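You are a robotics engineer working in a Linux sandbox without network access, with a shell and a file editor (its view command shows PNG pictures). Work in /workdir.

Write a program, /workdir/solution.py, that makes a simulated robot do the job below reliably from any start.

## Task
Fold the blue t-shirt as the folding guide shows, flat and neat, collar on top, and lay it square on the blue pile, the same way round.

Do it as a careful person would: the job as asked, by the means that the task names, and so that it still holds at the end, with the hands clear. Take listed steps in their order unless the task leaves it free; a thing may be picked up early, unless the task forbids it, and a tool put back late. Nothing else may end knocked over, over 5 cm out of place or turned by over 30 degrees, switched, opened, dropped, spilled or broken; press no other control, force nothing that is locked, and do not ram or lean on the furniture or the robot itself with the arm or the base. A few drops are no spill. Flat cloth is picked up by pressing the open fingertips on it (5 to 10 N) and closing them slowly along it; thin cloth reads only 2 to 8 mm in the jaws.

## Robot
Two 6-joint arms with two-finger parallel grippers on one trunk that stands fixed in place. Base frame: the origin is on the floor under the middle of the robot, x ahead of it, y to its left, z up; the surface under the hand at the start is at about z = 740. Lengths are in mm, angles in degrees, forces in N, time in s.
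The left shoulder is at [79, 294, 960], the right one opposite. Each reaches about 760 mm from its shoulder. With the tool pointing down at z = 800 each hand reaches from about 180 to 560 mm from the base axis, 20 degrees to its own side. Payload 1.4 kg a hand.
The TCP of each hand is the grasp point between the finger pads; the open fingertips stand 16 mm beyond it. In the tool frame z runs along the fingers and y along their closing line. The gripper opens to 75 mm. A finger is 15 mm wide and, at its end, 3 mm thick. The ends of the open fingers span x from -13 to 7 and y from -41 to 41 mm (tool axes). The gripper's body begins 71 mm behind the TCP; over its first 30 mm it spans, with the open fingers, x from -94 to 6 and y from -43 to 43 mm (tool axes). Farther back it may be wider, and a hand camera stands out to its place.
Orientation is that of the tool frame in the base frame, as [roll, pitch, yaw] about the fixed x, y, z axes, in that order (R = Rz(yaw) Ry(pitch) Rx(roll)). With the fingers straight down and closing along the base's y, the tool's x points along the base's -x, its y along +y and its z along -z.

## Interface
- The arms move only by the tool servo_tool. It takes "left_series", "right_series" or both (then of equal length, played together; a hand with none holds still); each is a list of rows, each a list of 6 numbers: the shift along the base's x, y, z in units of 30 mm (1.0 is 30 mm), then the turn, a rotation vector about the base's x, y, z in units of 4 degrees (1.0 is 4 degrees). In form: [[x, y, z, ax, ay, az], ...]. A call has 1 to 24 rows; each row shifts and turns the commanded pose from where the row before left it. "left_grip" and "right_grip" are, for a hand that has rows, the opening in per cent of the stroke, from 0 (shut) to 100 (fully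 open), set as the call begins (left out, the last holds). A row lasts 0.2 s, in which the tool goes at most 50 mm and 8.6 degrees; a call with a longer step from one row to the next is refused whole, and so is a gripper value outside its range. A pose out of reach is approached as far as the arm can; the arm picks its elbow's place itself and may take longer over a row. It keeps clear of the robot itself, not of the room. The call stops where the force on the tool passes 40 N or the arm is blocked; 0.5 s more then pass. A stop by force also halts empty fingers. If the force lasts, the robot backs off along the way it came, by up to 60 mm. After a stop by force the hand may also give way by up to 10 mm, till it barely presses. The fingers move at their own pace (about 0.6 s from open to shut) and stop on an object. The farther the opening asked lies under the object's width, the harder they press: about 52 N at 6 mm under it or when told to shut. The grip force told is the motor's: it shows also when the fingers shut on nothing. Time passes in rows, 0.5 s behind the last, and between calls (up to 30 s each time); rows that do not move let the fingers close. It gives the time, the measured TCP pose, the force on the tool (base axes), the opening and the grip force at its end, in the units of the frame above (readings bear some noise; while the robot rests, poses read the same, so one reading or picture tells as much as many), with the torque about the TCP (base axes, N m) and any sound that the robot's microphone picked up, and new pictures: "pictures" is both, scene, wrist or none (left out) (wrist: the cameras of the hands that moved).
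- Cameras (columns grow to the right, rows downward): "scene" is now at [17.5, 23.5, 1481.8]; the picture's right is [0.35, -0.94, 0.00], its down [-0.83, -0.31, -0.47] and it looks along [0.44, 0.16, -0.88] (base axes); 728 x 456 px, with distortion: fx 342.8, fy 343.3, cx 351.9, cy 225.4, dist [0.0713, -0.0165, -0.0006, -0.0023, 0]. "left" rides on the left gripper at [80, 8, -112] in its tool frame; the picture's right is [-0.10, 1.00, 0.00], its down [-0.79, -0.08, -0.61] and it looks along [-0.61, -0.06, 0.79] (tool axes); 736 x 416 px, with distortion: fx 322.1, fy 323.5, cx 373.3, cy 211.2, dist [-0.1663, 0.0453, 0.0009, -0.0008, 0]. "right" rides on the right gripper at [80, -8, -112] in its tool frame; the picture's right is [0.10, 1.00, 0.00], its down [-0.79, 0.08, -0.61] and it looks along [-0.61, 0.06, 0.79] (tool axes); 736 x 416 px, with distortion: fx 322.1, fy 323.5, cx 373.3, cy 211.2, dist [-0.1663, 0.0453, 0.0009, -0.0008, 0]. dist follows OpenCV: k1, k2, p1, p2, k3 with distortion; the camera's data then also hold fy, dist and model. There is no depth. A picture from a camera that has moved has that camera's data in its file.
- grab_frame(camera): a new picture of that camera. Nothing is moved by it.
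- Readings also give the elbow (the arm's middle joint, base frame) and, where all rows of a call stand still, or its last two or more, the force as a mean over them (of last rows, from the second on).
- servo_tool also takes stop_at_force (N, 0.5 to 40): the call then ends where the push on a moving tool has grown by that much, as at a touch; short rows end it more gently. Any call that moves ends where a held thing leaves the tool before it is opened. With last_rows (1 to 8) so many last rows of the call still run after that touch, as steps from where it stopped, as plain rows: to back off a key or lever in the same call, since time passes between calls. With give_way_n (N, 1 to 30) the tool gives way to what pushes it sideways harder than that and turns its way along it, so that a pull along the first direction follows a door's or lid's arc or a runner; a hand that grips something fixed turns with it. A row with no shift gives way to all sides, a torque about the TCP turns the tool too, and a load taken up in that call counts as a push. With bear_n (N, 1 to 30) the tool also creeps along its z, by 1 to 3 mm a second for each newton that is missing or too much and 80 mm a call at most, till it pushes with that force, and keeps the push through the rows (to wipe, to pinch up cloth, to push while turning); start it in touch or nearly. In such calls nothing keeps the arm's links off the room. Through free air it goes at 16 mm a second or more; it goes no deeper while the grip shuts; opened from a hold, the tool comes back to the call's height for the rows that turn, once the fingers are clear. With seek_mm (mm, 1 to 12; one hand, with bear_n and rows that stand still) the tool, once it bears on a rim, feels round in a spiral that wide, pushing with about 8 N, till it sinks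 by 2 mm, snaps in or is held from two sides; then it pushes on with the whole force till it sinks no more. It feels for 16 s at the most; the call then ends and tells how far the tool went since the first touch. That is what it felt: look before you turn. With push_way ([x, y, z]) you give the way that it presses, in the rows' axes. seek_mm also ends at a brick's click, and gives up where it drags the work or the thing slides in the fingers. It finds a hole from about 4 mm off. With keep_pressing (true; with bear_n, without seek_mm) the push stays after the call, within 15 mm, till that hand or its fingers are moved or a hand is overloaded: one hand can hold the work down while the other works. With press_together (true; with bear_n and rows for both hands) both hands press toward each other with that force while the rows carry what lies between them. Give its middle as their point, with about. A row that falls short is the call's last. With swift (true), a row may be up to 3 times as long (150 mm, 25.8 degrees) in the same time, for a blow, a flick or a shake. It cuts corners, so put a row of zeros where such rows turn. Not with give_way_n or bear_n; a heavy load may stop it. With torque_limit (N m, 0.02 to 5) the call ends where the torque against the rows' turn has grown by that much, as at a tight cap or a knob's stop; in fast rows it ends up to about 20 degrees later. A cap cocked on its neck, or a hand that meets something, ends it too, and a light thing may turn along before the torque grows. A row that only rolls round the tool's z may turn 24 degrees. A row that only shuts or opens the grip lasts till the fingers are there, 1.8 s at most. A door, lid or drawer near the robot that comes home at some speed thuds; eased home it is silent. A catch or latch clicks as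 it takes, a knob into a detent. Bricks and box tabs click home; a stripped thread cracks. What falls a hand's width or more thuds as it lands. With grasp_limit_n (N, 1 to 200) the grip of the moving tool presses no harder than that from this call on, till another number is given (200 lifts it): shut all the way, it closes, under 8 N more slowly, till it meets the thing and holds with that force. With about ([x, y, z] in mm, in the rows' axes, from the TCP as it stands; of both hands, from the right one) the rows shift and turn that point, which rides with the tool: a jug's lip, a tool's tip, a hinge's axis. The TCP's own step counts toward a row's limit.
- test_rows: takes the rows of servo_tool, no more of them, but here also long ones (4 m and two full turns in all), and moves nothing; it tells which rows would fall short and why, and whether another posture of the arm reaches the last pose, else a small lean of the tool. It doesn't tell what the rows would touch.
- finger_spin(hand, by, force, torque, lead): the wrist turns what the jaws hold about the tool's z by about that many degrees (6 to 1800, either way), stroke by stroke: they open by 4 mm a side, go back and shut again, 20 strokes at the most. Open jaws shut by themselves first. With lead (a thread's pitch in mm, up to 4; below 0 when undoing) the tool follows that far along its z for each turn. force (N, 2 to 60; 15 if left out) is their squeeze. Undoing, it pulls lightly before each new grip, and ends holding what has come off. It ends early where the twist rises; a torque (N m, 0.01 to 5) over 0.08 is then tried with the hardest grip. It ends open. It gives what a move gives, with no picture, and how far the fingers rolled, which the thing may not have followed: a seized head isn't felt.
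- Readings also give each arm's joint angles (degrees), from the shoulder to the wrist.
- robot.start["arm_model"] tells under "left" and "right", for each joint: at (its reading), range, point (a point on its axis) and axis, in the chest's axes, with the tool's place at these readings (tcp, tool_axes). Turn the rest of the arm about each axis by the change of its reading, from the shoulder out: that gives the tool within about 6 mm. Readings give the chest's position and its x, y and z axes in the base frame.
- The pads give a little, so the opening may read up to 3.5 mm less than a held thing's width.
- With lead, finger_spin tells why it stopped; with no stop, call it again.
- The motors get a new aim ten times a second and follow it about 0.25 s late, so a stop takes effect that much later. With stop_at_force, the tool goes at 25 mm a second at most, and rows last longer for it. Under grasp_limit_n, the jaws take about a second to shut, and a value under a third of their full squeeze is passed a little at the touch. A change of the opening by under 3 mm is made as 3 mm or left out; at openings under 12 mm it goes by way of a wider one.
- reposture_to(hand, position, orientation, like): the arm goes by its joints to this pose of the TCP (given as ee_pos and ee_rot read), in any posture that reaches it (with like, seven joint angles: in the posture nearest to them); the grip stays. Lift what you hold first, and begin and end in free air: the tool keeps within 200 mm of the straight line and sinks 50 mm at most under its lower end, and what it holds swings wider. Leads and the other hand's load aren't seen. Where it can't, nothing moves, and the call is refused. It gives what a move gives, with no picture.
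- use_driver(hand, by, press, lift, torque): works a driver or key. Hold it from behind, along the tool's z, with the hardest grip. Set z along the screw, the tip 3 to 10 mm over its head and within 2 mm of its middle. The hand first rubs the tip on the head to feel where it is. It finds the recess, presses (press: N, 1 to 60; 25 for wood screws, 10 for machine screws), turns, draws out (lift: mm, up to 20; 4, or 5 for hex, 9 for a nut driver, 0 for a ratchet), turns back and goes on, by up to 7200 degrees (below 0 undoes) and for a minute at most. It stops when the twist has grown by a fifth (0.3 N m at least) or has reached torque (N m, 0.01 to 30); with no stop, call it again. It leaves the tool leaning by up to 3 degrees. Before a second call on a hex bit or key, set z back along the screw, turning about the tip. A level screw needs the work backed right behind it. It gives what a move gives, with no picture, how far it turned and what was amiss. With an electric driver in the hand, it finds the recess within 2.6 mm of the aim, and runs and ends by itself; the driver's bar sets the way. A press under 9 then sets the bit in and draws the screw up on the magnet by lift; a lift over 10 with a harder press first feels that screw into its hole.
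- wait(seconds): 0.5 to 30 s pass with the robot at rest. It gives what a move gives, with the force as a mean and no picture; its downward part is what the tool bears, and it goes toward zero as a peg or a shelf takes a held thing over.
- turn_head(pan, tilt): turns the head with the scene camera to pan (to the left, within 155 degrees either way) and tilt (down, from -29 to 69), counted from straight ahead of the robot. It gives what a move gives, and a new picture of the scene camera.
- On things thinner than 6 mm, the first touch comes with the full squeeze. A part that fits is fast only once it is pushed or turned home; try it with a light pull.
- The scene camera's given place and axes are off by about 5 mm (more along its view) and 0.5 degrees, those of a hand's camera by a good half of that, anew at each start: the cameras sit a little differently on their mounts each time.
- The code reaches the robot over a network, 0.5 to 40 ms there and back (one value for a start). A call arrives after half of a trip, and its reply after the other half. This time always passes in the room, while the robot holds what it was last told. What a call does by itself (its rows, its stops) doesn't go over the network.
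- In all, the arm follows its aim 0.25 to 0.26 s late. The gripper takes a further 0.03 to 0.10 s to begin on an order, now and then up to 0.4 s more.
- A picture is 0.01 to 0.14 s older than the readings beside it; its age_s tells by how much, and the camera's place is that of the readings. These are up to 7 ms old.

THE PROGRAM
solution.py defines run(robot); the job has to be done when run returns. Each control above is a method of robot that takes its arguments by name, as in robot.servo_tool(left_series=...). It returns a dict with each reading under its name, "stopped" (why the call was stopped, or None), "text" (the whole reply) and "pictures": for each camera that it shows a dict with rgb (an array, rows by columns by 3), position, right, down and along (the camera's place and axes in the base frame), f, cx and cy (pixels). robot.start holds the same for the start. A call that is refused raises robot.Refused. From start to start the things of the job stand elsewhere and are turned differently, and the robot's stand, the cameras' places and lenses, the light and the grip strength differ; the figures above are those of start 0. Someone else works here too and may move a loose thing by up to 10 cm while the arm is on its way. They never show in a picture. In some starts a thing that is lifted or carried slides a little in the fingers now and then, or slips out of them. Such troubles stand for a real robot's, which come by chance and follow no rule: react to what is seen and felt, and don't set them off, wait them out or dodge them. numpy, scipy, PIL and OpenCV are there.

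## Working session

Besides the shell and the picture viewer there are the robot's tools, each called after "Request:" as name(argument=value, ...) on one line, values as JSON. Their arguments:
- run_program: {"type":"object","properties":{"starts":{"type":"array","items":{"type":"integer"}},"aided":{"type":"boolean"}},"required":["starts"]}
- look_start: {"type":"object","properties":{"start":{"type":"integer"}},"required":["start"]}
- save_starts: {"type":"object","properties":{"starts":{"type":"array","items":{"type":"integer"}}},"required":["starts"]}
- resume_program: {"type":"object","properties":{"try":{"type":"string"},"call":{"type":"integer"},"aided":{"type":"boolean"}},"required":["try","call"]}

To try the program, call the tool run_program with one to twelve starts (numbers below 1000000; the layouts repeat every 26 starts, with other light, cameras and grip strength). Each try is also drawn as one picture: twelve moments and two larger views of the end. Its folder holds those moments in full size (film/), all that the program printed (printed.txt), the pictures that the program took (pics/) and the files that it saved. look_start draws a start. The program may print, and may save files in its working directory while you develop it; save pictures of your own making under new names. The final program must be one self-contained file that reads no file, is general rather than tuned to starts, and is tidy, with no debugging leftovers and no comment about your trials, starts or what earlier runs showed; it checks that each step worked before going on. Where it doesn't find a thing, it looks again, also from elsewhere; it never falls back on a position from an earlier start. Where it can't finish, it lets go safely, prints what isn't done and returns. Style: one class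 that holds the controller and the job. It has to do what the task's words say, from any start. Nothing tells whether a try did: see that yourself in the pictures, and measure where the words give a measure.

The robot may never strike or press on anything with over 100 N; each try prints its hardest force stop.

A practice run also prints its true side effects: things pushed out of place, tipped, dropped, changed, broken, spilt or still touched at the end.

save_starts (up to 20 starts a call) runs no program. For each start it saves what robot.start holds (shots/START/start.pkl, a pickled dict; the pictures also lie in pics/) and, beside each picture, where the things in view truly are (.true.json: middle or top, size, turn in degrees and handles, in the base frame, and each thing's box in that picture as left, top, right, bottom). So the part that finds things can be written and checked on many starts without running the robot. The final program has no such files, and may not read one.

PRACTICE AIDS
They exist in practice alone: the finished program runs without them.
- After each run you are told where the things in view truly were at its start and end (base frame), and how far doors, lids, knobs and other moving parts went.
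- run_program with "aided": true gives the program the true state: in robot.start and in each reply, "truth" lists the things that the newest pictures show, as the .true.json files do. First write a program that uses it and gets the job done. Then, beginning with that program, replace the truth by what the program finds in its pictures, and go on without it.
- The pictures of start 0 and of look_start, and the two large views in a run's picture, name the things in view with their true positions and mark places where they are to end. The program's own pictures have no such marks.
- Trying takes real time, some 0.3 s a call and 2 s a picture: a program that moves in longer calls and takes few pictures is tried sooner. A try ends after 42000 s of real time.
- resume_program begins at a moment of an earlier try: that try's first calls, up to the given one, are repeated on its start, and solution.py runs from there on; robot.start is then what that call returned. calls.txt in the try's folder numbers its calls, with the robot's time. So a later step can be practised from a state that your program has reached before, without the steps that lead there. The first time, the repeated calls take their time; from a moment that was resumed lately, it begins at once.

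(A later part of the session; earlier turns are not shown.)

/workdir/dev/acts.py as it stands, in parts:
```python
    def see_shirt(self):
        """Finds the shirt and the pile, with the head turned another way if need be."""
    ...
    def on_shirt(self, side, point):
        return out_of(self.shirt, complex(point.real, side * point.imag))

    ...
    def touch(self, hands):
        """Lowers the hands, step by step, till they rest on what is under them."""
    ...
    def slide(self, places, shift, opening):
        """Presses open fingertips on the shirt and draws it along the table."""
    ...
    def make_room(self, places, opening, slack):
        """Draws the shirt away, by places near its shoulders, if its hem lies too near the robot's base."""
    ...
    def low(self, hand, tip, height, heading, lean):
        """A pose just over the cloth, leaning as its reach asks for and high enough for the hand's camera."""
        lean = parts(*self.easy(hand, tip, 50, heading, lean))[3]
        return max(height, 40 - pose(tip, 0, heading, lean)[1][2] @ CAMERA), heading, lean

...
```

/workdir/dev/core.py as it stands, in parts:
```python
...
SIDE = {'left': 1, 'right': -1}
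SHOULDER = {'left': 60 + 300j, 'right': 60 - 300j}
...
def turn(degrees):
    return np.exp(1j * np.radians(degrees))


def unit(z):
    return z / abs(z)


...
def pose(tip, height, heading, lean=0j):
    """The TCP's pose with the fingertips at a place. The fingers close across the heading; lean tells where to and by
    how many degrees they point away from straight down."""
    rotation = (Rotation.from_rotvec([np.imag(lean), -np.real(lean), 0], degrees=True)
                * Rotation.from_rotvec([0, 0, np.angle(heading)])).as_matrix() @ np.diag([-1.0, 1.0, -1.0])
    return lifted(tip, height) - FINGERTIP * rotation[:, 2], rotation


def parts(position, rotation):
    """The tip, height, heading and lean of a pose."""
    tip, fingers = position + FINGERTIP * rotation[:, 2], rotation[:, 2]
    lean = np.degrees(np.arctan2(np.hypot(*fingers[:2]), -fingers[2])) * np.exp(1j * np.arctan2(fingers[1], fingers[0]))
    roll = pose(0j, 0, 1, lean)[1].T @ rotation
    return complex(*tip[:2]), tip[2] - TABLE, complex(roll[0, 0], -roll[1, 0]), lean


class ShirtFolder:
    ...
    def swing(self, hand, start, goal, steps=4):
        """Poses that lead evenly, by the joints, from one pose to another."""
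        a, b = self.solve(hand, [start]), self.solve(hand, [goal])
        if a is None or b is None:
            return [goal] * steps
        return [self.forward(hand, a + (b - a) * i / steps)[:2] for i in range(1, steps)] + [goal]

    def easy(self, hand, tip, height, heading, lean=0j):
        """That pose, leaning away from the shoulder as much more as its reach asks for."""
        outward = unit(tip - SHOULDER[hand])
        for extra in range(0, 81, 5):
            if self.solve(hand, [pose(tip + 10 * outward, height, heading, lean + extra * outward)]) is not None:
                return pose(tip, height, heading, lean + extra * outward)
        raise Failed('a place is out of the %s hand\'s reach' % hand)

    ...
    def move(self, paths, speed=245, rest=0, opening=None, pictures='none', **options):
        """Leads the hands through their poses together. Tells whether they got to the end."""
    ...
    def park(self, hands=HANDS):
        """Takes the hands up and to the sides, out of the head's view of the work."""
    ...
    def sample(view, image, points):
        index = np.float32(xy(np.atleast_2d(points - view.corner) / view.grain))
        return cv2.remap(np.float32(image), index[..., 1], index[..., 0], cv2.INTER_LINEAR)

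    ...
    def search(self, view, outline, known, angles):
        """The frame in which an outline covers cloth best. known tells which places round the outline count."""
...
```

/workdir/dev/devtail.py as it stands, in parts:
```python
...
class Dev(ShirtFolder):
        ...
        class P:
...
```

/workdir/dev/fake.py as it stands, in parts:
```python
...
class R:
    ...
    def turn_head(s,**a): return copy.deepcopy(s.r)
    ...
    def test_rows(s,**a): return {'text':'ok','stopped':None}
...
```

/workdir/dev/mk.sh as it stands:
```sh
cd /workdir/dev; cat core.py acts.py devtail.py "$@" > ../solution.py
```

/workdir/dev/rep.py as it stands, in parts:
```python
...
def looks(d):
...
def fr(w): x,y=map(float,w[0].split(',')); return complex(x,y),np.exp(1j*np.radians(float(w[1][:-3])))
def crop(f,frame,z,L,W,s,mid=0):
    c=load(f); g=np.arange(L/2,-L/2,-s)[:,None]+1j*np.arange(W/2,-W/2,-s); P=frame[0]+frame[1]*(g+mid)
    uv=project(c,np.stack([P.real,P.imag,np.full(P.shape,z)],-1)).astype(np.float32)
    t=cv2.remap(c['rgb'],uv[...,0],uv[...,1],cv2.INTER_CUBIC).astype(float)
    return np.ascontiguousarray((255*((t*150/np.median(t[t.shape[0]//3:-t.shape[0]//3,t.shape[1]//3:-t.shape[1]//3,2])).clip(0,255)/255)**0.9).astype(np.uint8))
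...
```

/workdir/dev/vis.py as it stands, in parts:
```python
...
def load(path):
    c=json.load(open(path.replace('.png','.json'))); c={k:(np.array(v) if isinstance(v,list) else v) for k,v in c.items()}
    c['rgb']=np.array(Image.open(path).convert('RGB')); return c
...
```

View /tmp/a.png

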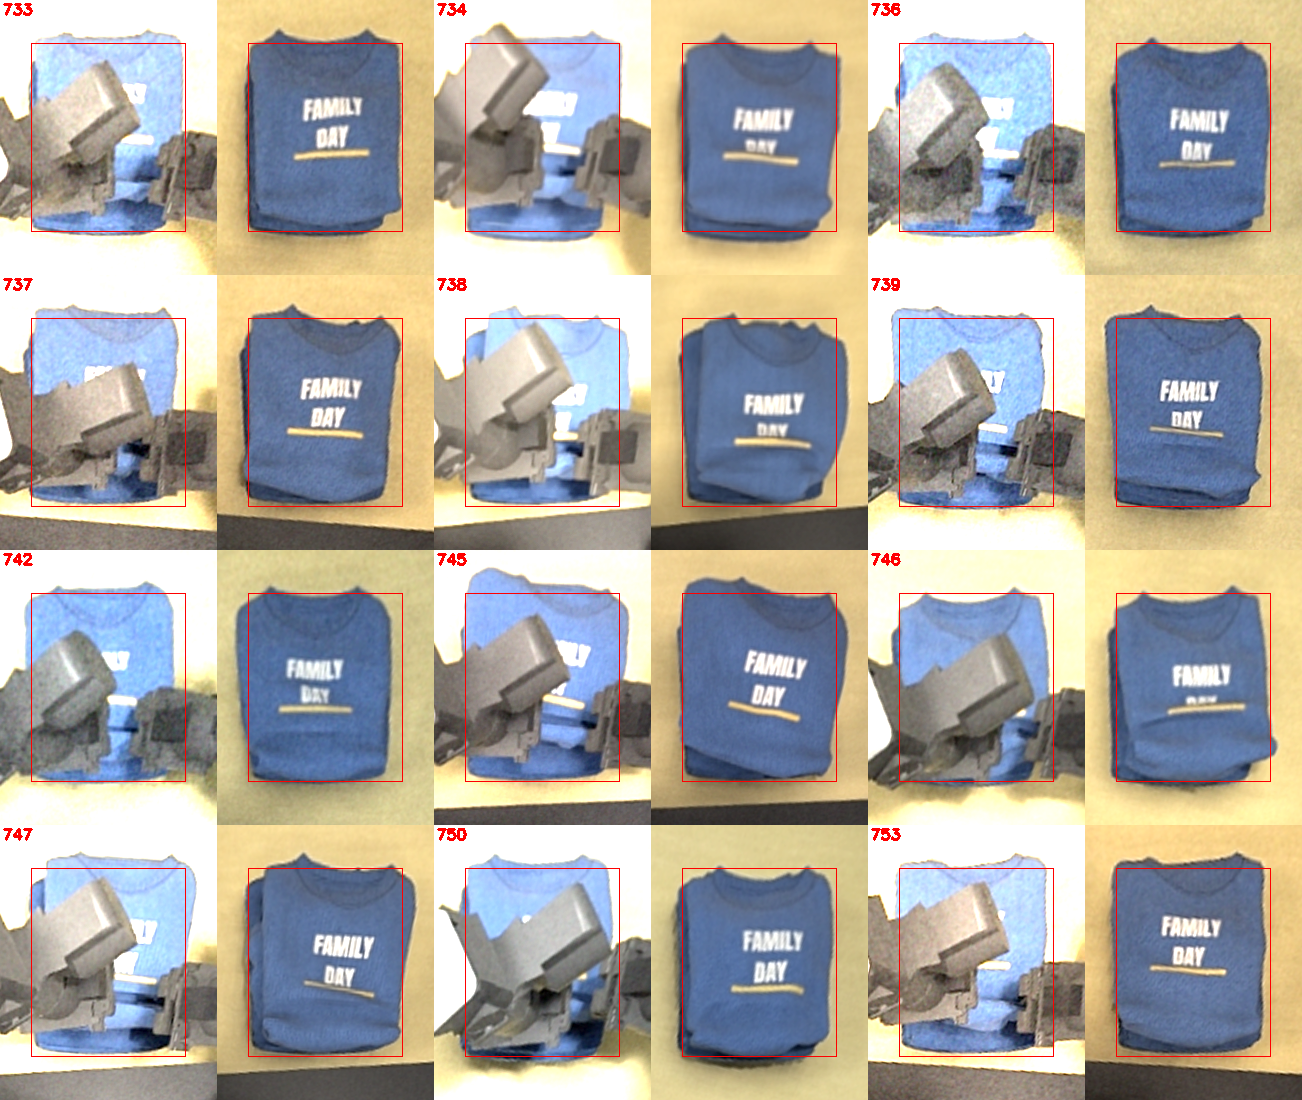

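```bash
cd /workdir; sed -n '/STAGE fold_hem/,/STAGE shift_pile/p' runs/063_start738/log.txt | grep -v -E "^[0-9]+ (touch|park|look)" | cut -c1-170; python - <<'E'
import sys; sys.path.insert(0,'dev')
from rep import *
L=[l for l in looks('runs/063_start738') if l['stage'] in ('fold_hem','turn_round')]
Image.fromarray(np.hstack([crop(l['f'],(450+80j,1),745,620,420,1.6) for l in L])).save('/tmp/a.png')
E
```

```text
STAGE fold_hem call 78 real 1042
79 pinch l t 113.6 [219.   91.9 784.7] off [-1.2  0.7  0.5] F [-1.0, 0.2, 1.3] cop - w 36.6  
79 pinch r t 113.6 [246.  -43.8 779.4] off [-0.7 -4.2 -4.8] F [-0.3, 0.6, 1.3] cop - w 36.0  
locate left (-5-14j) 0.92 offset [ 1.  -3.  -3.1]
locate right (-7-0j) 0.98 offset [ 0.  -9.  -3.2]
80 pinch l t 114.3 [219.8  96.4 774.7] off [-1.   5.5  3. ] F [-1.1, 1.3, 2.2] cop - w 36.6  
80 pinch r t 114.3 [247.6 -41.4 772. ] off [ 0.5 -3.9 -5. ] F [1.2, -0.6, 1.2] cop - w 36.0  
   ! left hand out of reach, approached as far as the arm can: row 1 (row 1: the arm would meet the robot's body; short by 6.0 mm and 0.0 degrees)
81 let_go.stay l t 115.1 [219.   96.1 774.7] off [-0.8 -0.3  0. ] F [1.1, 1.1, 1.3] cop - w 36.6  
81 let_go.stay r t 115.1 [246.9 -41.4 771.7] off [-0.7  0.  -0.3] F [0.0, -0.8, 0.3] cop - w 36.0  
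82 let_go l t 116.2 [220.2  96.  818.6] off [ 0.4 -0.4 -1.1] F [-0.1, -0.1, -2.0] cop - w 36.6  
82 let_go r t 116.2 [246.7 -40.7 815.5] off [-0.9  0.7 -1.5] F [-0.5, -0.1, -1.7] cop - w 36.0  
pile 298,-364 2deg True
shirt 224,23 11deg 0.7 ([75, 79, 83, 84, 85, 84, 83, 84, 79], [77, 79, 83, 85, 86, 85, 83, 78, 86])
85 pinch l t 125.5 [222.4  90.4 786.1] off [ 0.7 -1.   0.6] F [-0.8, -0.9, 0.8] cop - w 40.6  
85 pinch r t 125.5 [247.3 -38.6 786.4] off [-0.6  0.9  0.9] F [0.1, 0.3, 0.5] cop - w 40.0  
locate left (-1-1j) 0.93 offset [ -4.  -17.   -3.1]
locate right (-4+2j) 0.99 offset [-7.  -9.  -3.2]
86 pinch l t 126.3 [222.9  90.6 773.2] off [ 1.5 -1.3  0.2] F [0.5, -0.5, 1.6] cop - w 40.6  
86 pinch r t 126.3 [247.4 -39.3 773.1] off [-0.9  0.6  0.4] F [0.5, 0.2, 1.3] cop - w 40.0  
locate left (-0+6j) 0.92 offset [ -5.  -18.    2.2]
locate right (-1+2j) 0.99 offset [-11.   -7.   -2.2]
92 pinch l t 131.1 [223.1  89.8 765.4] off [ 1.7 -2.1  0.4] F [-0.7, -0.2, 1.9] cop - w 40.6  
92 pinch r t 131.1 [246.7 -37.9 766.3] off [-1.6  2.   1.6] F [-0.3, 0.1, 1.2] cop - w 40.0  
95 pinch.press l t 134.1 [243.7  86.7 759.6] off [ 2.7 -9.1 -0.9] F [-3.1, 3.7, 14.2] cop 6 w 2.8  
95 pinch.press r t 134.1 [266.8 -29.7 761. ] off [-1.1  6.3  1.4] F [-2.4, -2.5, 9.7] cop -12 w 2.8  
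96 fold_hem.carry l t 136.2 [223.   87.  950.4] off [ 0.4 -1.5 -2.5] F [0.7, 1.5, -1.7] cop - w 2.5  
96 fold_hem.carry r t 136.2 [245.7 -37.1 953. ] off [-2.1  0.1  0.1] F [1.6, -0.2, -2.3] cop - w 2.5  
pile 298,-364 2deg False
98 fold_hem.carry l t 140.6 [533.3 149.7 788. ] off [ 1.1 -1.5  1.1] F [0.9, -0.1, 1.0] cop - w 2.5  
98 fold_hem.carry r t 140.6 [551.6  21.3 788.2] off [-0.5  0.3  2.4] F [-0.1, 0.6, 1.0] cop - w 2.5  
99 fold_hem.stay l t 141.5 [533.2 149.4 786.6] off [ 1.  -1.8 -0.3] F [-1.5, -0.4, -0.2] cop - w 24.5  
99 fold_hem.stay r t 141.5 [551.6  21.  787.5] off [-0.5 -0.   1.7] F [-4.3, -0.8, 0.9] cop - w 23.6  
100 fold_hem.carry l t 142.3 [549.1 153.9 782.9] off [-1.5 -1.6 -4. ] F [6.4, -0.8, -0.7] cop - w 24.5  
100 fold_hem.carry r t 142.3 [571.2  25.  786.6] off [-0.5 -0.   0.7] F [-6.5, -2.2, 0.9] cop - w 23.6  
pile 298,-365 2deg True
packet 498,64 18deg (209+162j)
STAGE turn_round call 102 real 1518
103 turn_round l t 151.3 [499.3  66.4 777.2] off [ 1.1 -1.7  1.7] F [-0.1, 0.0, 1.5] cop - w 74.4  
110 turn_round.press l t 161.1 [329.9 117.6 762.2] off [ 11.1 -12.2   0.4] F [2.4, -0.9, 7.4] cop 22 w 74.4  
pile 298,-365 2deg True
packet 338,132 132deg (208+183j)
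113 turn_round l t 167.3 [338.4 130.7 778.2] off [-0.3 -1.8  2.2] F [-0.8, 0.0, 1.6] cop - w 74.4  
120 turn_round.press l t 174.7 [327.1 124.7 763.5] off [-2.9  1.9  2.9] F [1.7, -1.2, 7.1] cop 2 w 74.4  
pile 298,-364 2deg True
packet 323,124 174deg (211+184j)
STAGE shift_pile call 122 real 2149
```

View /tmp/a.png

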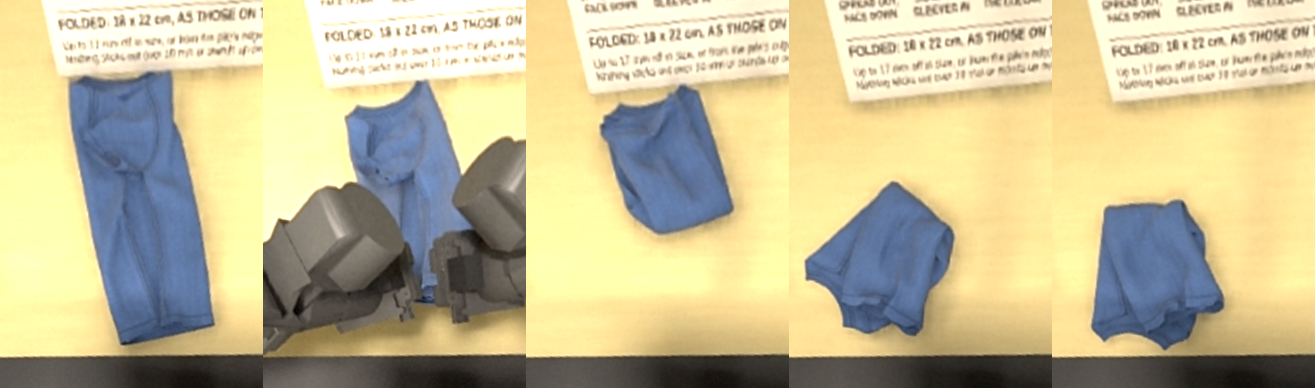

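```bash
cd /workdir/dev; cat > e26.py <<'E'
def run(robot):
    b=Dev(robot); b.park()
    for hand,side in SIDE.items():
      for y in (0,90,200):
        out=[]
        for yaw in (15,8,0,-8,-15):
            hd=-1j*side*turn(side*yaw); P=lambda x: pose(x+1j*side*y,2,hd,28*hd+2*turn(side*yaw))
            ps=[b.aim[hand],pose(290+1j*side*y,100,hd,28*hd)]+[P(x) for x in np.arange(250,180,-4)]
            rows=[list(np.r_[(q[0]-p[0])/30,Rotation.from_matrix(q[1]@p[1].T).as_rotvec(degrees=True)/4]) for p,q in zip(ps,ps[1:])]
            t=robot.test_rows(**{hand+'_series':rows})['text']
            import re
            m=re.search(r'rows? (\d+)',t); out.append((yaw,250-4*(int(m.group(1))-3) if m else None))
        print(hand,y,out)
    print(t[:300])
E
sh mk.sh e26.py
```

```text
(no output)
```

Request:
run_program(starts=[738], aided=true)

```text
start 738: the program ran to its end; ended at 5 s after 31 calls; force stops 0; side effects: none; picture: runs/064_start738/film.png
truly, at the start (base frame, mm): blue t-shirt middle [424.0, 65.0, 742.0], its own corners (two of the hem, then the upper outer ends) [[218.0, -132.0, 742.0], [172.0, 198.0, 742.0], [503.0, 331.0, 743.0], [571.0, -169.0, 743.0]], the middle of its top edge [625.0, 93.0, 742.0], 100% lying open; folded blue t-shirt middle [292.0, -367.0, 792.0], turned -91.0 degrees; folded blue t-shirt middle [296.0, -374.0, 771.0], turned -89.0 degrees; folded blue t-shirt middle [301.0, -370.0, 750.0], turned -92.0 degrees
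truly, at the end (base frame, mm): blue t-shirt middle [424.0, 65.0, 742.0], its own corners (two of the hem, then the upper outer ends) [[218.0, -132.0, 742.0], [172.0, 198.0, 742.0], [503.0, 331.0, 743.0], [571.0, -169.0, 743.0]], the middle of its top edge [625.0, 93.0, 742.0], 100% lying open; folded blue t-shirt middle [292.0, -367.0, 792.0], turned -91.0 degrees; folded blue t-shirt middle [296.0, -374.0, 771.0], turned -89.0 degrees; folded blue t-shirt middle [301.0, -370.0, 750.0], turned -92.0 degrees
left 0 [(15, 238), (8, 234), (0, 230), (-8, 234), (-15, 238)]
left 90 [(15, 238), (8, 234), (0, 230), (-8, 234), (-15, 238)]
left 200 [(15, 238), (8, 234), (0, 230), (-8, 234), (-15, 238)]
right 0 [(15, 238), (8, 234), (0, 230), (-8, 234), (-15, 238)]
right 90 [(15, 238), (8, 234), (0, 230), (-8, 234), (-15, 238)]
right 200 [(15, 238), (8, 234), (0, 230), (-8, 234), (-15, 238)]
right hand would fall short: row 6, 7, 8, 9, 10, 11, 12, 13, 14, 15, 16, 17, 18, 19 (row 6: the arm would meet the robot's body; short by 6.0 mm and 0.0 degrees; no clear posture reaches the last pose from here)
```

```bash
cd /workdir; python - <<'E'
import json,glob,numpy as np,re,collections
G={};S={}
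for f in glob.glob('shots/*/**/*.true.json',recursive=True)+glob.glob('runs/*/pics/*.true.json'):
    n=int(re.search(r'(?:shots/|start)(\d+)',f).group(1))%26
    T=json.load(open(f)); T=T if isinstance(T,list) else T['things']
    for t in T:
        if 'guide' in t['name'] and (n not in G or 'shots' in f): G[n]=t
        if t['name']=='blue t-shirt' and 'shots' in f: S[n]=t
print(next(iter(G.values())))
for n in range(26):
    s=S[n]; a,b=[complex(*c[:2]) for c in s['own_corners'][:2]]; o=(a+b)/2; h=(b-a)/abs(b-a)/1j
    hx=min((o+h*58j).real,(o-h*58j).real); r=''
    if n in G:
        g=G[n]; c=complex(*g['centre'][:2]); gh=np.exp(1j*np.radians(g['yaw']+90))
        P=(o+h*np.array([444+54j,444-54j,394+166j,394-166j])-c)/gh; r=(np.round(P),g['yaw']+90)
    print(n,round(o.real),round(np.angle(h,deg=True)),'need',round(217-hx),r)
E
```

```text
{'name': 'folding guide', 'centre': [756.0, -175.0, 873.0], 'size': [420.0, 193.0, 265.0], 'yaw': -95.0, 'tilt': 0, 'foot_top_z': [740.0, 1005.0], 'box': [102, 286, 361, 441]}
0 332 -5 need -109 
1 296 15 need -64 
2 180 4 need 41 
3 212 7 need 12 
4 278 4 need -58 
5 210 3 need 9 
6 262 6 need -39 
7 197 2 need 22 
8 196 -8 need 30 
9 264 2 need -45 
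10 195 8 need 30 
11 248 -1 need -30 
12 210 13 need 21 
13 250 3 need -30 
14 180 -2 need 38 
15 222 13 need 9 
16 232 -2 need -12 
17 195 -1 need 23 
18 266 6 need -44 
19 212 -1 need 6 
20 201 7 need 23 
21 247 4 need -25 
22 263 10 need -36 
23 198 1 need 21 
24 222 -2 need -4 (array([-105.+192.j,  -99. +84.j, -162.+301.j, -142. -31.j]), -5.0)
25 209 4 need 13 
```

```bash
cd /workdir; python - <<'E'
import sys; sys.path.insert(0,'dev')
from rep import *
import json
T=[]
for n in (2,3,5,7,8,10,12,14,15,17,19,20,23,25):
    s=[t for t in (lambda T:T if isinstance(T,list) else T['things'])(json.load(open(glob.glob(f'shots/{n}/**/*scene.true.json',recursive=True)[0]))) if t['name']=='blue t-shirt'][0]
    f=glob.glob(f'shots/{n}/**/*scene.png',recursive=True)[0]
    for d in sorted(glob.glob('runs/0[4-6]*_start*'))[::-1]:
        if int(re.search(r'start(\d+)',d).group(1))%26==n and 'from' not in d:
            try: f=looks(d)[0]['f']; break
            except Exception: pass
    r=crop(f,(complex(*s['neck'][:2]),1),741,200,420,1,-20); cv2.putText(r,str(n),(2,194),0,0.7,(255,0,0),2); T.append(r)
T+=[T[0]*0]*(-len(T)%3)
Image.fromarray(np.vstack([np.hstack(T[i:i+3]) for i in range(0,len(T),3)])).save('/tmp/a.png')
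E
```

```text
(no output)
```

View /tmp/a.png

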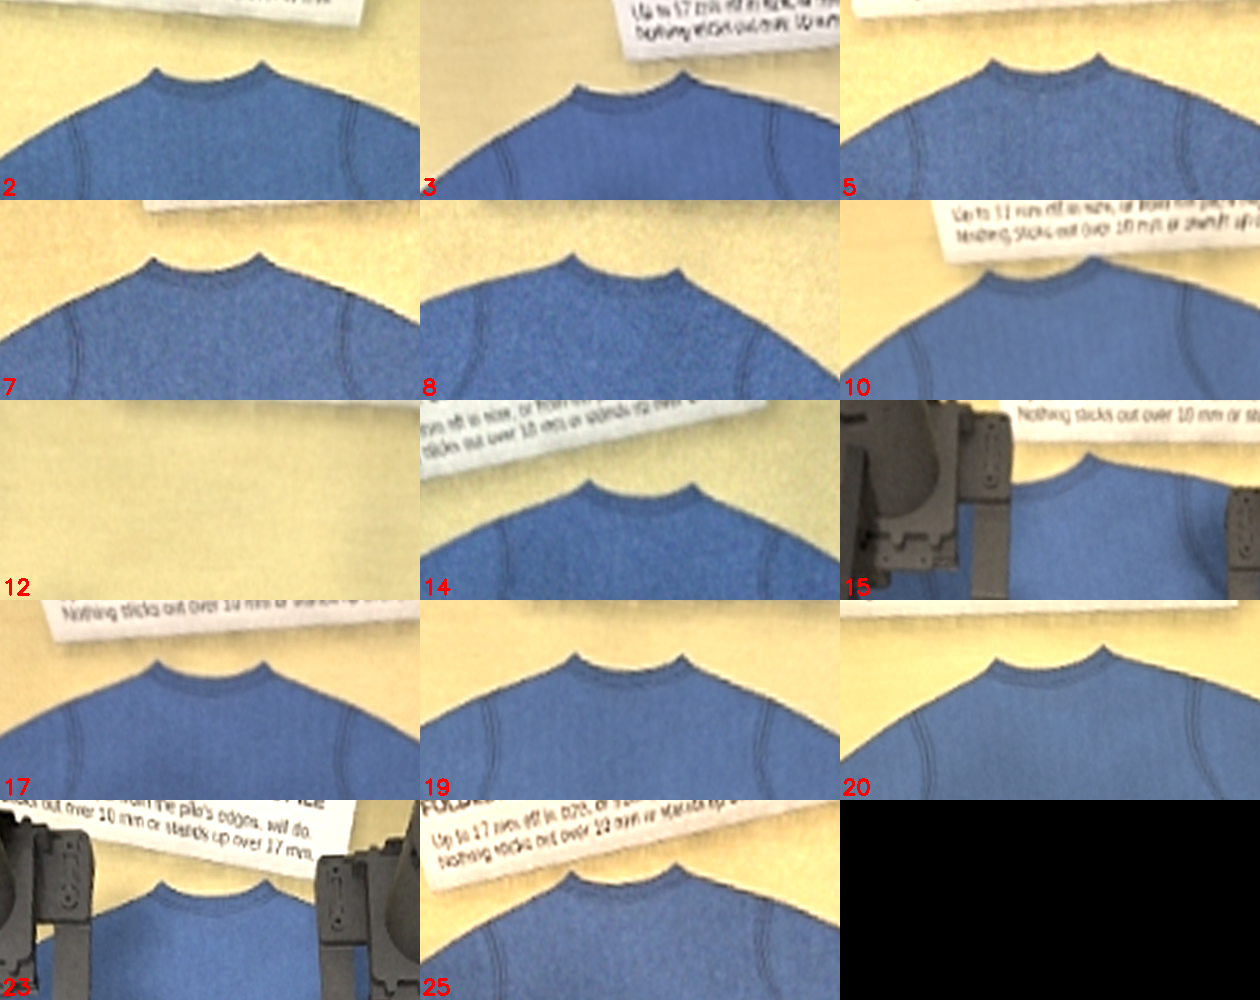

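```bash
cd /workdir; cat > dev/gd.py <<'E'
import sys; sys.path.insert(0,'/workdir/dev')
from rep import *
T=[]
for d in sys.argv[2:]:
    A=looks(d); f=fr(A[0]['shirt']); f=(f[0]+430*f[1],1)
    L=[A[0],[l for l in A if 'shirt' in l][-1],[l for l in A if l['stage']=='fold_hem'][-2],A[-1]]
    r=np.ascontiguousarray(np.hstack([crop(l['f'],f,741,260,440,1.35,-20) for l in L])); cv2.putText(r,d[-3:],(2,184),0,0.7,(255,0,0),2); r[[40,80]]=(255,0,0); T.append(r)
Image.fromarray(np.vstack(T)).save(sys.argv[1])
E
python dev/gd.py /tmp/a.png runs/063_start{738,745,753,742} runs/061_start{712,705}
```

```text
(no output)
```

View /tmp/a.png

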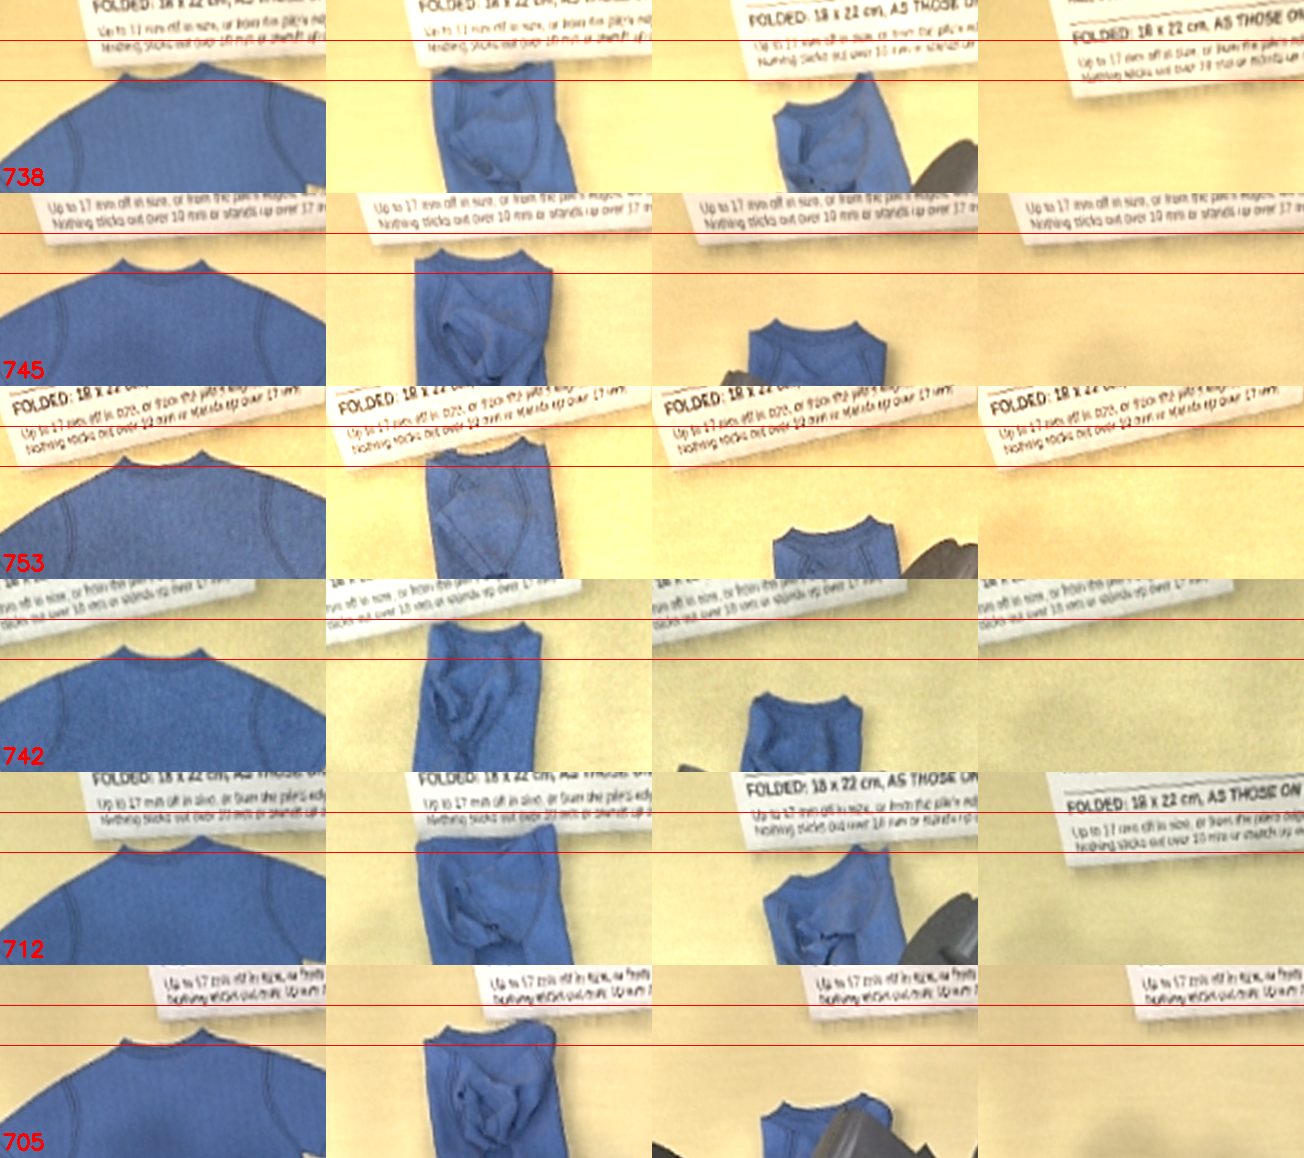

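```bash
cd /workdir/dev; cat > e27.py <<'E'
def pull(b):
    b.slide({hand: b.on_shirt(side, 300 + 115j) for hand, side in SIDE.items()}, -25, 50)
def push(b,d):
    foot=643+70j; hd=unit(foot-SHOULDER['left'])
    st=b.low('left',foot+d,20,hd,0j); print(st)
    path=[pose(foot-20,st[0]+40,*st[1:])]+[pose(foot+x,*st) for x in (-15,d,-15)]
    b.move({'left':b.swing('left',b.aim['left'],path[0])},opening=60)
    b.move({'left':path[1:]},speed=60,pictures='wrist'); b.park(['left']); b.see_shirt()
def run(robot):
    b=Dev(robot); b.park(); b.state=b.robot.turn_head(pan=-8,tilt=62); b.see_shirt()
    v=b.scene; print([ (round(float(b.sample(v,v.blue,np.array([x+120j]))[0,0]),2),int(b.sample(v,v.light,np.array([x+120j]))[0,0])) for x in range(610,680,4)], np.median(v.blue[v.table>0]))
    if b.start==738: pull(b); push(b,35)
    else: push(b,40); pull(b)
E
sh mk.sh e27.py
```

```text
(no output)
```

Request:
run_program(starts=[738,712], aided=true)

```text
start 738: the program ran to its end; ended at 31 s after 17 calls; force stops 0; side effects: none; picture: runs/065_start738/film.png
truly, at the start (base frame, mm): blue t-shirt middle [424.0, 65.0, 742.0], its own corners (two of the hem, then the upper outer ends) [[218.0, -132.0, 742.0], [172.0, 198.0, 742.0], [503.0, 331.0, 743.0], [571.0, -169.0, 743.0]], the middle of its top edge [625.0, 93.0, 742.0], 100% lying open; folded blue t-shirt middle [292.0, -367.0, 792.0], turned -91.0 degrees; folded blue t-shirt middle [296.0, -374.0, 771.0], turned -89.0 degrees; folded blue t-shirt middle [301.0, -370.0, 750.0], turned -92.0 degrees
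truly, at the end (base frame, mm): blue t-shirt middle [454.0, 63.0, 742.0], its own corners (two of the hem, then the upper outer ends) [[250.0, -134.0, 742.0], [201.0, 191.0, 742.0], [525.0, 326.0, 742.0], [601.0, -164.0, 742.0]], the middle of its top edge [655.0, 92.0, 742.0], 100% lying open; folded blue t-shirt middle [292.0, -367.0, 792.0], turned -91.0 degrees; folded blue t-shirt middle [296.0, -374.0, 771.0], turned -89.0 degrees; folded blue t-shirt middle [301.0, -370.0, 750.0], turned -92.0 degrees
[(-0.02, 54), (-0.03, 53), (-0.07, 53), (-0.16, 61), (-0.24, 81), (-0.29, 98), (-0.32, 99), (-0.33, 96), (-0.31, 97), (-0.27, 108), (-0.25, 119), (-0.25, 125), (-0.24, 127), (-0.24, 121), (-0.25, 103), (-0.25, 101), (-0.24, 109), (-0.24, 125)] -0.35352013558149337
(20, (0.9302269046047289-0.366984885178538j), np.complex128(42.17394578777096-15.695805066646157j))

start 712: the program ran to its end; ended at 31 s after 17 calls; force stops 0; side effects: none; picture: runs/065_start712/film.png
truly, at the start (base frame, mm): blue t-shirt middle [424.0, 65.0, 742.0], its own corners (two of the hem, then the upper outer ends) [[218.0, -132.0, 742.0], [172.0, 198.0, 742.0], [503.0, 331.0, 743.0], [571.0, -169.0, 743.0]], the middle of its top edge [625.0, 93.0, 742.0], 100% lying open; folded blue t-shirt middle [292.0, -367.0, 792.0], turned -91.0 degrees; folded blue t-shirt middle [296.0, -374.0, 771.0], turned -89.0 degrees; folded blue t-shirt middle [301.0, -370.0, 750.0], turned -92.0 degrees; folding guide middle [743.0, -16.0, 873.0], turned -87.0 degrees
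truly, at the end (base frame, mm): blue t-shirt middle [461.0, 63.0, 742.0], its own corners (two of the hem, then the upper outer ends) [[258.0, -135.0, 742.0], [208.0, 191.0, 742.0], [536.0, 325.0, 742.0], [607.0, -164.0, 742.0]], the middle of its top edge [661.0, 91.0, 742.0], 100% lying open; folded blue t-shirt middle [292.0, -367.0, 792.0], turned -91.0 degrees; folded blue t-shirt middle [296.0, -374.0, 771.0], turned -89.0 degrees; folded blue t-shirt middle [301.0, -370.0, 750.0], turned -92.0 degrees
[(-0.02, 58), (-0.03, 56), (-0.06, 55), (-0.14, 60), (-0.25, 79), (-0.31, 96), (-0.34, 95), (-0.34, 92), (-0.31, 96), (-0.27, 109), (-0.25, 119), (-0.25, 124), (-0.25, 124), (-0.24, 113), (-0.24, 98), (-0.24, 101), (-0.24, 112), (-0.25, 125)] -0.3607803961634635
(20, (0.9302269046047289-0.366984885178538j), np.complex128(42.21501876390717-15.584998901602967j))
```

```bash
cd /workdir; python - <<'E'
import sys; sys.path.insert(0,'dev')
from rep import *
T=[]
for d in ('runs/065_start738','runs/065_start712'):
    r=np.ascontiguousarray(np.hstack([crop(l['f'],(620+20j,1),741,300,560,1.3) for l in looks(d)])); r[[60,100]]=(255,0,0); T.append(r)
Image.fromarray(np.vstack(T)).save('/tmp/a.png')
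E
grep -h " push " runs/065*/log.txt
```

```text
4 push l t 8.8 [611.   73.7 811.6] off [-1.4 -0.2  0.3] F [-0.2, 0.2, 1.2] cop - w 60.0  
5 push l t 12.1 [615.8  74.3 769. ] off [-1.6  0.4 -2.3] F [5.9, -1.3, -1.6] cop - w 60.0  
14 push l t 24.0 [609.2  74.2 811.7] off [-3.2  0.3  0.4] F [-4.2, 2.0, 1.3] cop - w 60.1  
15 push l t 27.4 [615.   75.1 768. ] off [-2.4  1.2 -3.3] F [4.1, -2.0, -1.6] cop - w 60.1  
```

View /tmp/a.png

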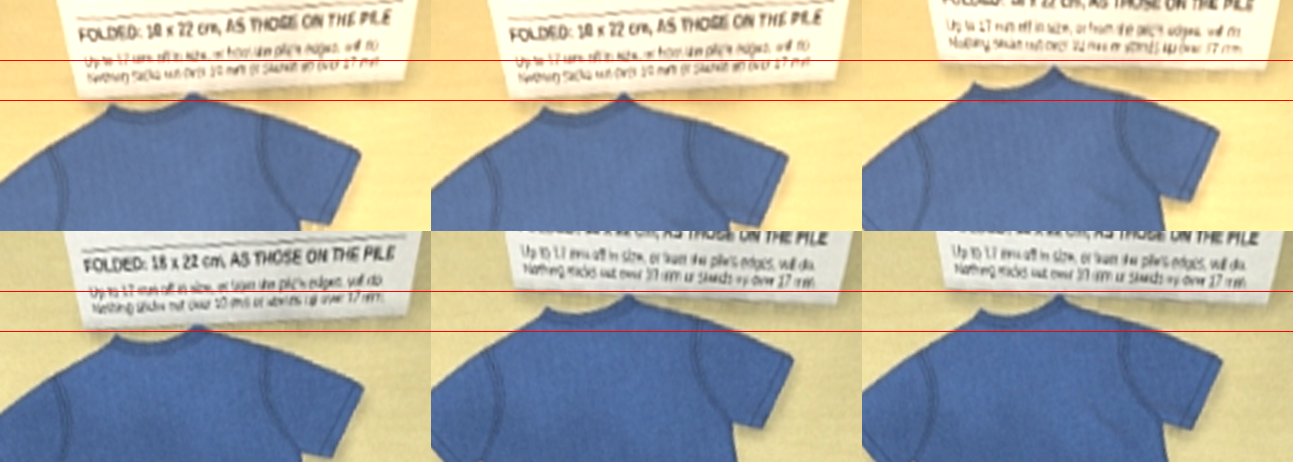

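```bash
cd /workdir/dev; cat > e28.py <<'E'
def run(robot):
    b=Dev(robot); b.park(); b.state=b.robot.turn_head(pan=-8,tilt=62); b.see_shirt()
    if b.start%26==10:
        place=b.on_shirt(-1,380+54j); st=parts(*b.easy('right',place,0,unit(place-SHOULDER['right'])))[2:]
        b.move({'right':b.swing('right',b.aim['right'],b.easy('right',place,70,*st))+[pose(place,11,*st)]},opening=30); b.touch(['right'])
        foot=b.on_shirt(1,446+20j); hd=unit(foot-SHOULDER['left']); d=36
        st=b.low('left',foot+d,20,hd,0j); print(st)
        path=[pose(foot-20,st[0]+40,*st[1:])]+[pose(foot+x,*st) for x in (-15,d,-15)]
        b.move({'left':b.swing('left',b.aim['left'],path[0])},opening=60)
        b.move({'left':path[1:]},speed=60); b.park(); b.see_shirt()
        b.make_room([375 + 115j, 375 - 115j], 50, 0)
E
sh mk.sh e28.py
```

```text
(no output)
```

Request:
run_program(starts=[738,732,740,741,743,744,749,751], aided=true)

```text
start 738: the program ran to its end; ended at 40 s after 22 calls; force stops 0; side effects: none; picture: runs/066_start738/film.png
truly, at the start (base frame, mm): blue t-shirt middle [424.0, 65.0, 742.0], its own corners (two of the hem, then the upper outer ends) [[218.0, -132.0, 742.0], [172.0, 198.0, 742.0], [503.0, 331.0, 743.0], [571.0, -169.0, 743.0]], the middle of its top edge [625.0, 93.0, 742.0], 100% lying open; folded blue t-shirt middle [292.0, -367.0, 792.0], turned -91.0 degrees; folded blue t-shirt middle [296.0, -374.0, 771.0], turned -89.0 degrees; folded blue t-shirt middle [301.0, -370.0, 750.0], turned -92.0 degrees
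truly, at the end (base frame, mm): blue t-shirt middle [452.0, 61.0, 742.0], its own corners (two of the hem, then the upper outer ends) [[247.0, -137.0, 742.0], [200.0, 194.0, 742.0], [536.0, 319.0, 742.0], [603.0, -165.0, 742.0]], the middle of its top edge [648.0, 87.0, 749.0], 100% lying open; folded blue t-shirt middle [292.0, -367.0, 792.0], turned -91.0 degrees; folded blue t-shirt middle [296.0, -374.0, 771.0], turned -89.0 degrees; folded blue t-shirt middle [301.0, -370.0, 750.0], turned -92.0 degrees
(20, np.complex128(0.9558196196229164-0.2939538309733407j), np.complex128(38.42260788538213-11.122194175888662j))

start 732: the program ran to its end; ended at 5 s after 3 calls; force stops 0; side effects: none; picture: runs/066_start732/film.png
truly, at the start (base frame, mm): blue t-shirt middle [510.0, 69.0, 742.0], its own corners (two of the hem, then the upper outer ends) [[289.0, -112.0, 742.0], [268.0, 220.0, 742.0], [608.0, 328.0, 743.0], [639.0, -176.0, 743.0]], the middle of its top edge [712.0, 81.0, 742.0], 100% lying open; folded blue t-shirt middle [449.0, -331.0, 792.0], turned -65.0 degrees; folded blue t-shirt middle [455.0, -340.0, 771.0], turned -64.0 degrees; folded blue t-shirt middle [458.0, -331.0, 750.0], turned -67.0 degrees
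truly, at the end (base frame, mm): blue t-shirt middle [510.0, 69.0, 742.0], its own corners (two of the hem, then the upper outer ends) [[289.0, -112.0, 742.0], [268.0, 220.0, 742.0], [608.0, 328.0, 743.0], [639.0, -176.0, 743.0]], the middle of its top edge [712.0, 81.0, 742.0], 100% lying open; folded blue t-shirt middle [449.0, -331.0, 792.0], turned -65.0 degrees; folded blue t-shirt middle [455.0, -340.0, 771.0], turned -64.0 degrees; folded blue t-shirt middle [458.0, -331.0, 750.0], turned -67.0 degrees

start 740: the program ran to its end; ended at 4 s after 3 calls; force stops 0; side effects: none; picture: runs/066_start740/film.png
truly, at the start (base frame, mm): blue t-shirt middle [435.0, 61.0, 742.0], its own corners (two of the hem, then the upper outer ends) [[248.0, -154.0, 742.0], [171.0, 170.0, 742.0], [487.0, 332.0, 744.0], [605.0, -158.0, 743.0]], the middle of its top edge [632.0, 108.0, 742.0], 100% lying open; folded blue t-shirt middle [418.0, -345.0, 792.0], turned -93.0 degrees; folded blue t-shirt middle [421.0, -354.0, 771.0], turned -92.0 degrees; folded blue t-shirt middle [426.0, -350.0, 750.0], turned -95.0 degrees
truly, at the end (base frame, mm): blue t-shirt middle [435.0, 61.0, 742.0], its own corners (two of the hem, then the upper outer ends) [[248.0, -154.0, 742.0], [171.0, 170.0, 742.0], [487.0, 332.0, 744.0], [605.0, -158.0, 743.0]], the middle of its top edge [632.0, 108.0, 742.0], 100% lying open; folded blue t-shirt middle [418.0, -345.0, 792.0], turned -93.0 degrees; folded blue t-shirt middle [421.0, -354.0, 771.0], turned -92.0 degrees; folded blue t-shirt middle [426.0, -350.0, 750.0], turned -95.0 degrees

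start 741: the program ran to its end; ended at 4 s after 3 calls; force stops 0; side effects: none; picture: runs/066_start741/film.png
truly, at the start (base frame, mm): blue t-shirt middle [482.0, -13.0, 742.0], its own corners (two of the hem, then the upper outer ends) [[258.0, -190.0, 742.0], [242.0, 143.0, 742.0], [584.0, 245.0, 743.0], [608.0, -259.0, 743.0]], the middle of its top edge [684.0, -3.0, 742.0], 100% lying open; folded blue t-shirt middle [482.0, -486.0, 792.0], turned -83.0 degrees; folded blue t-shirt middle [489.0, -487.0, 771.0], turned -82.0 degrees; folded blue t-shirt middle [494.0, -481.0, 750.0], turned -85.0 degrees
truly, at the end (base frame, mm): blue t-shirt middle [482.0, -13.0, 742.0], its own corners (two of the hem, then the upper outer ends) [[258.0, -190.0, 742.0], [242.0, 143.0, 742.0], [584.0, 245.0, 743.0], [608.0, -259.0, 743.0]], the middle of its top edge [684.0, -3.0, 742.0], 100% lying open; folded blue t-shirt middle [482.0, -486.0, 792.0], turned -83.0 degrees; folded blue t-shirt middle [489.0, -487.0, 771.0], turned -82.0 degrees; folded blue t-shirt middle [494.0, -481.0, 750.0], turned -85.0 degrees

start 743: the program ran to its end; ended at 4 s after 3 calls; force stops 0; side effects: none; picture: runs/066_start743/film.png
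truly, at the start (base frame, mm): blue t-shirt middle [448.0, 32.0, 742.0], its own corners (two of the hem, then the upper outer ends) [[259.0, -182.0, 742.0], [184.0, 142.0, 742.0], [502.0, 304.0, 743.0], [616.0, -188.0, 743.0]], the middle of its top edge [645.0, 78.0, 742.0], 100% lying open; folded blue t-shirt middle [306.0, -451.0, 792.0], turned -93.0 degrees; folded blue t-shirt middle [309.0, -460.0, 771.0], turned -92.0 degrees; folded blue t-shirt middle [314.0, -456.0, 750.0], turned -94.0 degrees
truly, at the end (base frame, mm): blue t-shirt middle [448.0, 32.0, 742.0], its own corners (two of the hem, then the upper outer ends) [[259.0, -182.0, 742.0], [184.0, 142.0, 742.0], [502.0, 304.0, 743.0], [616.0, -188.0, 743.0]], the middle of its top edge [645.0, 78.0, 742.0], 100% lying open; folded blue t-shirt middle [306.0, -451.0, 792.0], turned -93.0 degrees; folded blue t-shirt middle [309.0, -460.0, 771.0], turned -92.0 degrees; folded blue t-shirt middle [314.0, -456.0, 750.0], turned -94.0 degrees

start 744: the program ran to its end; ended at 5 s after 3 calls; force stops 0; side effects: none; picture: runs/066_start744/film.png
truly, at the start (base frame, mm): blue t-shirt middle [464.0, 58.0, 742.0], its own corners (two of the hem, then the upper outer ends) [[225.0, -100.0, 742.0], [238.0, 233.0, 742.0], [588.0, 305.0, 743.0], [568.0, -199.0, 743.0]], the middle of its top edge [666.0, 50.0, 742.0], 100% lying open; folded blue t-shirt middle [330.0, -466.0, 792.0], turned -81.0 degrees; folded blue t-shirt middle [336.0, -467.0, 771.0], turned -80.0 degrees; folded blue t-shirt middle [341.0, -461.0, 750.0], turned -83.0 degrees
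truly, at the end (base frame, mm): blue t-shirt middle [464.0, 58.0, 742.0], its own corners (two of the hem, then the upper outer ends) [[225.0, -100.0, 742.0], [238.0, 233.0, 742.0], [588.0, 305.0, 743.0], [568.0, -199.0, 743.0]], the middle of its top edge [666.0, 50.0, 742.0], 100% lying open; folded blue t-shirt middle [330.0, -466.0, 792.0], turned -81.0 degrees; folded blue t-shirt middle [336.0, -467.0, 771.0], turned -80.0 degrees; folded blue t-shirt middle [341.0, -461.0, 750.0], turned -83.0 degrees

start 749: the program ran to its end; ended at 4 s after 3 calls; force stops 0; side effects: none; picture: runs/066_start749/film.png
truly, at the start (base frame, mm): blue t-shirt middle [478.0, 24.0, 742.0], its own corners (two of the hem, then the upper outer ends) [[260.0, -160.0, 742.0], [234.0, 172.0, 742.0], [572.0, 284.0, 743.0], [612.0, -219.0, 743.0]], the middle of its top edge [680.0, 40.0, 742.0], 100% lying open; folded blue t-shirt middle [416.0, -446.0, 792.0], turned -98.0 degrees; folded blue t-shirt middle [419.0, -456.0, 771.0], turned -96.0 degrees; folded blue t-shirt middle [424.0, -453.0, 750.0], turned -99.0 degrees
truly, at the end (base frame, mm): blue t-shirt middle [478.0, 24.0, 742.0], its own corners (two of the hem, then the upper outer ends) [[260.0, -160.0, 742.0], [234.0, 172.0, 742.0], [572.0, 284.0, 743.0], [612.0, -219.0, 743.0]], the middle of its top edge [680.0, 40.0, 742.0], 100% lying open; folded blue t-shirt middle [416.0, -446.0, 792.0], turned -98.0 degrees; folded blue t-shirt middle [419.0, -456.0, 771.0], turned -96.0 degrees; folded blue t-shirt middle [424.0, -453.0, 750.0], turned -99.0 degrees

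start 751: the program ran to its end; ended at 5 s after 3 calls; force stops 0; side effects: none; picture: runs/066_start751/film.png
truly, at the start (base frame, mm): blue t-shirt middle [429.0, 38.0, 742.0], its own corners (two of the hem, then the upper outer ends) [[201.0, -133.0, 742.0], [194.0, 200.0, 742.0], [539.0, 293.0, 743.0], [549.0, -211.0, 743.0]], the middle of its top edge [632.0, 43.0, 742.0], 100% lying open; folded blue t-shirt middle [374.0, -425.0, 792.0], turned -65.0 degrees; folded blue t-shirt middle [379.0, -434.0, 771.0], turned -64.0 degrees; folded blue t-shirt middle [382.0, -426.0, 750.0], turned -67.0 degrees; folding guide middle [774.0, 102.0, 873.0], turned -101.0 degrees
truly, at the end (base frame, mm): blue t-shirt middle [429.0, 38.0, 742.0], its own corners (two of the hem, then the upper outer ends) [[201.0, -133.0, 742.0], [194.0, 200.0, 742.0], [539.0, 293.0, 743.0], [549.0, -211.0, 743.0]], the middle of its top edge [632.0, 43.0, 742.0], 100% lying open; folded blue t-shirt middle [374.0, -425.0, 792.0], turned -65.0 degrees; folded blue t-shirt middle [379.0, -434.0, 771.0], turned -64.0 degrees; folded blue t-shirt middle [382.0, -426.0, 750.0], turned -67.0 degrees
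```

```bash
cd /workdir; python - <<'E'
import sys; sys.path.insert(0,'dev')
from rep import *
T=[crop(l['f'],(620+20j,1),741,260,546,1.3) for l in looks('runs/066_start738')][:3]
for d in glob.glob('runs/066_start7[45]*')+['runs/066_start732']+['runs/061_start%d'%s for s in(702,703,708,711,713,724)]+['runs/063_start746']:
    l=looks(d)[0]; f=fr(l['shirt'])
    r=crop(l['f'],(f[0]+430*f[1],1),741,200,420,1,-20); cv2.putText(r,str(int(d[-3:])%26),(2,194),0,0.7,(255,0,0),2); T.append(r)
T=[t[:200,:420] for t in T]; T+=[T[0]*0]*(-len(T)%3)
Image.fromarray(np.vstack([np.hstack(T[i:i+3]) for i in range(0,len(T),3)])).save('/tmp/a.png')
E
grep -h -E " run |short" runs/066_start738/log.txt
```

```text
4 run r t 10.7 [574.7  35.1 766.4] off [-0.1  0.5  2.3] F [0.1, -1.0, 1.0] cop - w 29.8  
11 run l t 18.3 [604.6 126.5 813.9] off [-2.2  1.   1.6] F [-5.7, 3.5, 3.3] cop - w 59.8  
12 run l t 21.6 [612.9 128.4 769.6] off [ 1.1  2.9 -2.7] F [5.9, -0.2, -1.9] cop - w 59.8  
```

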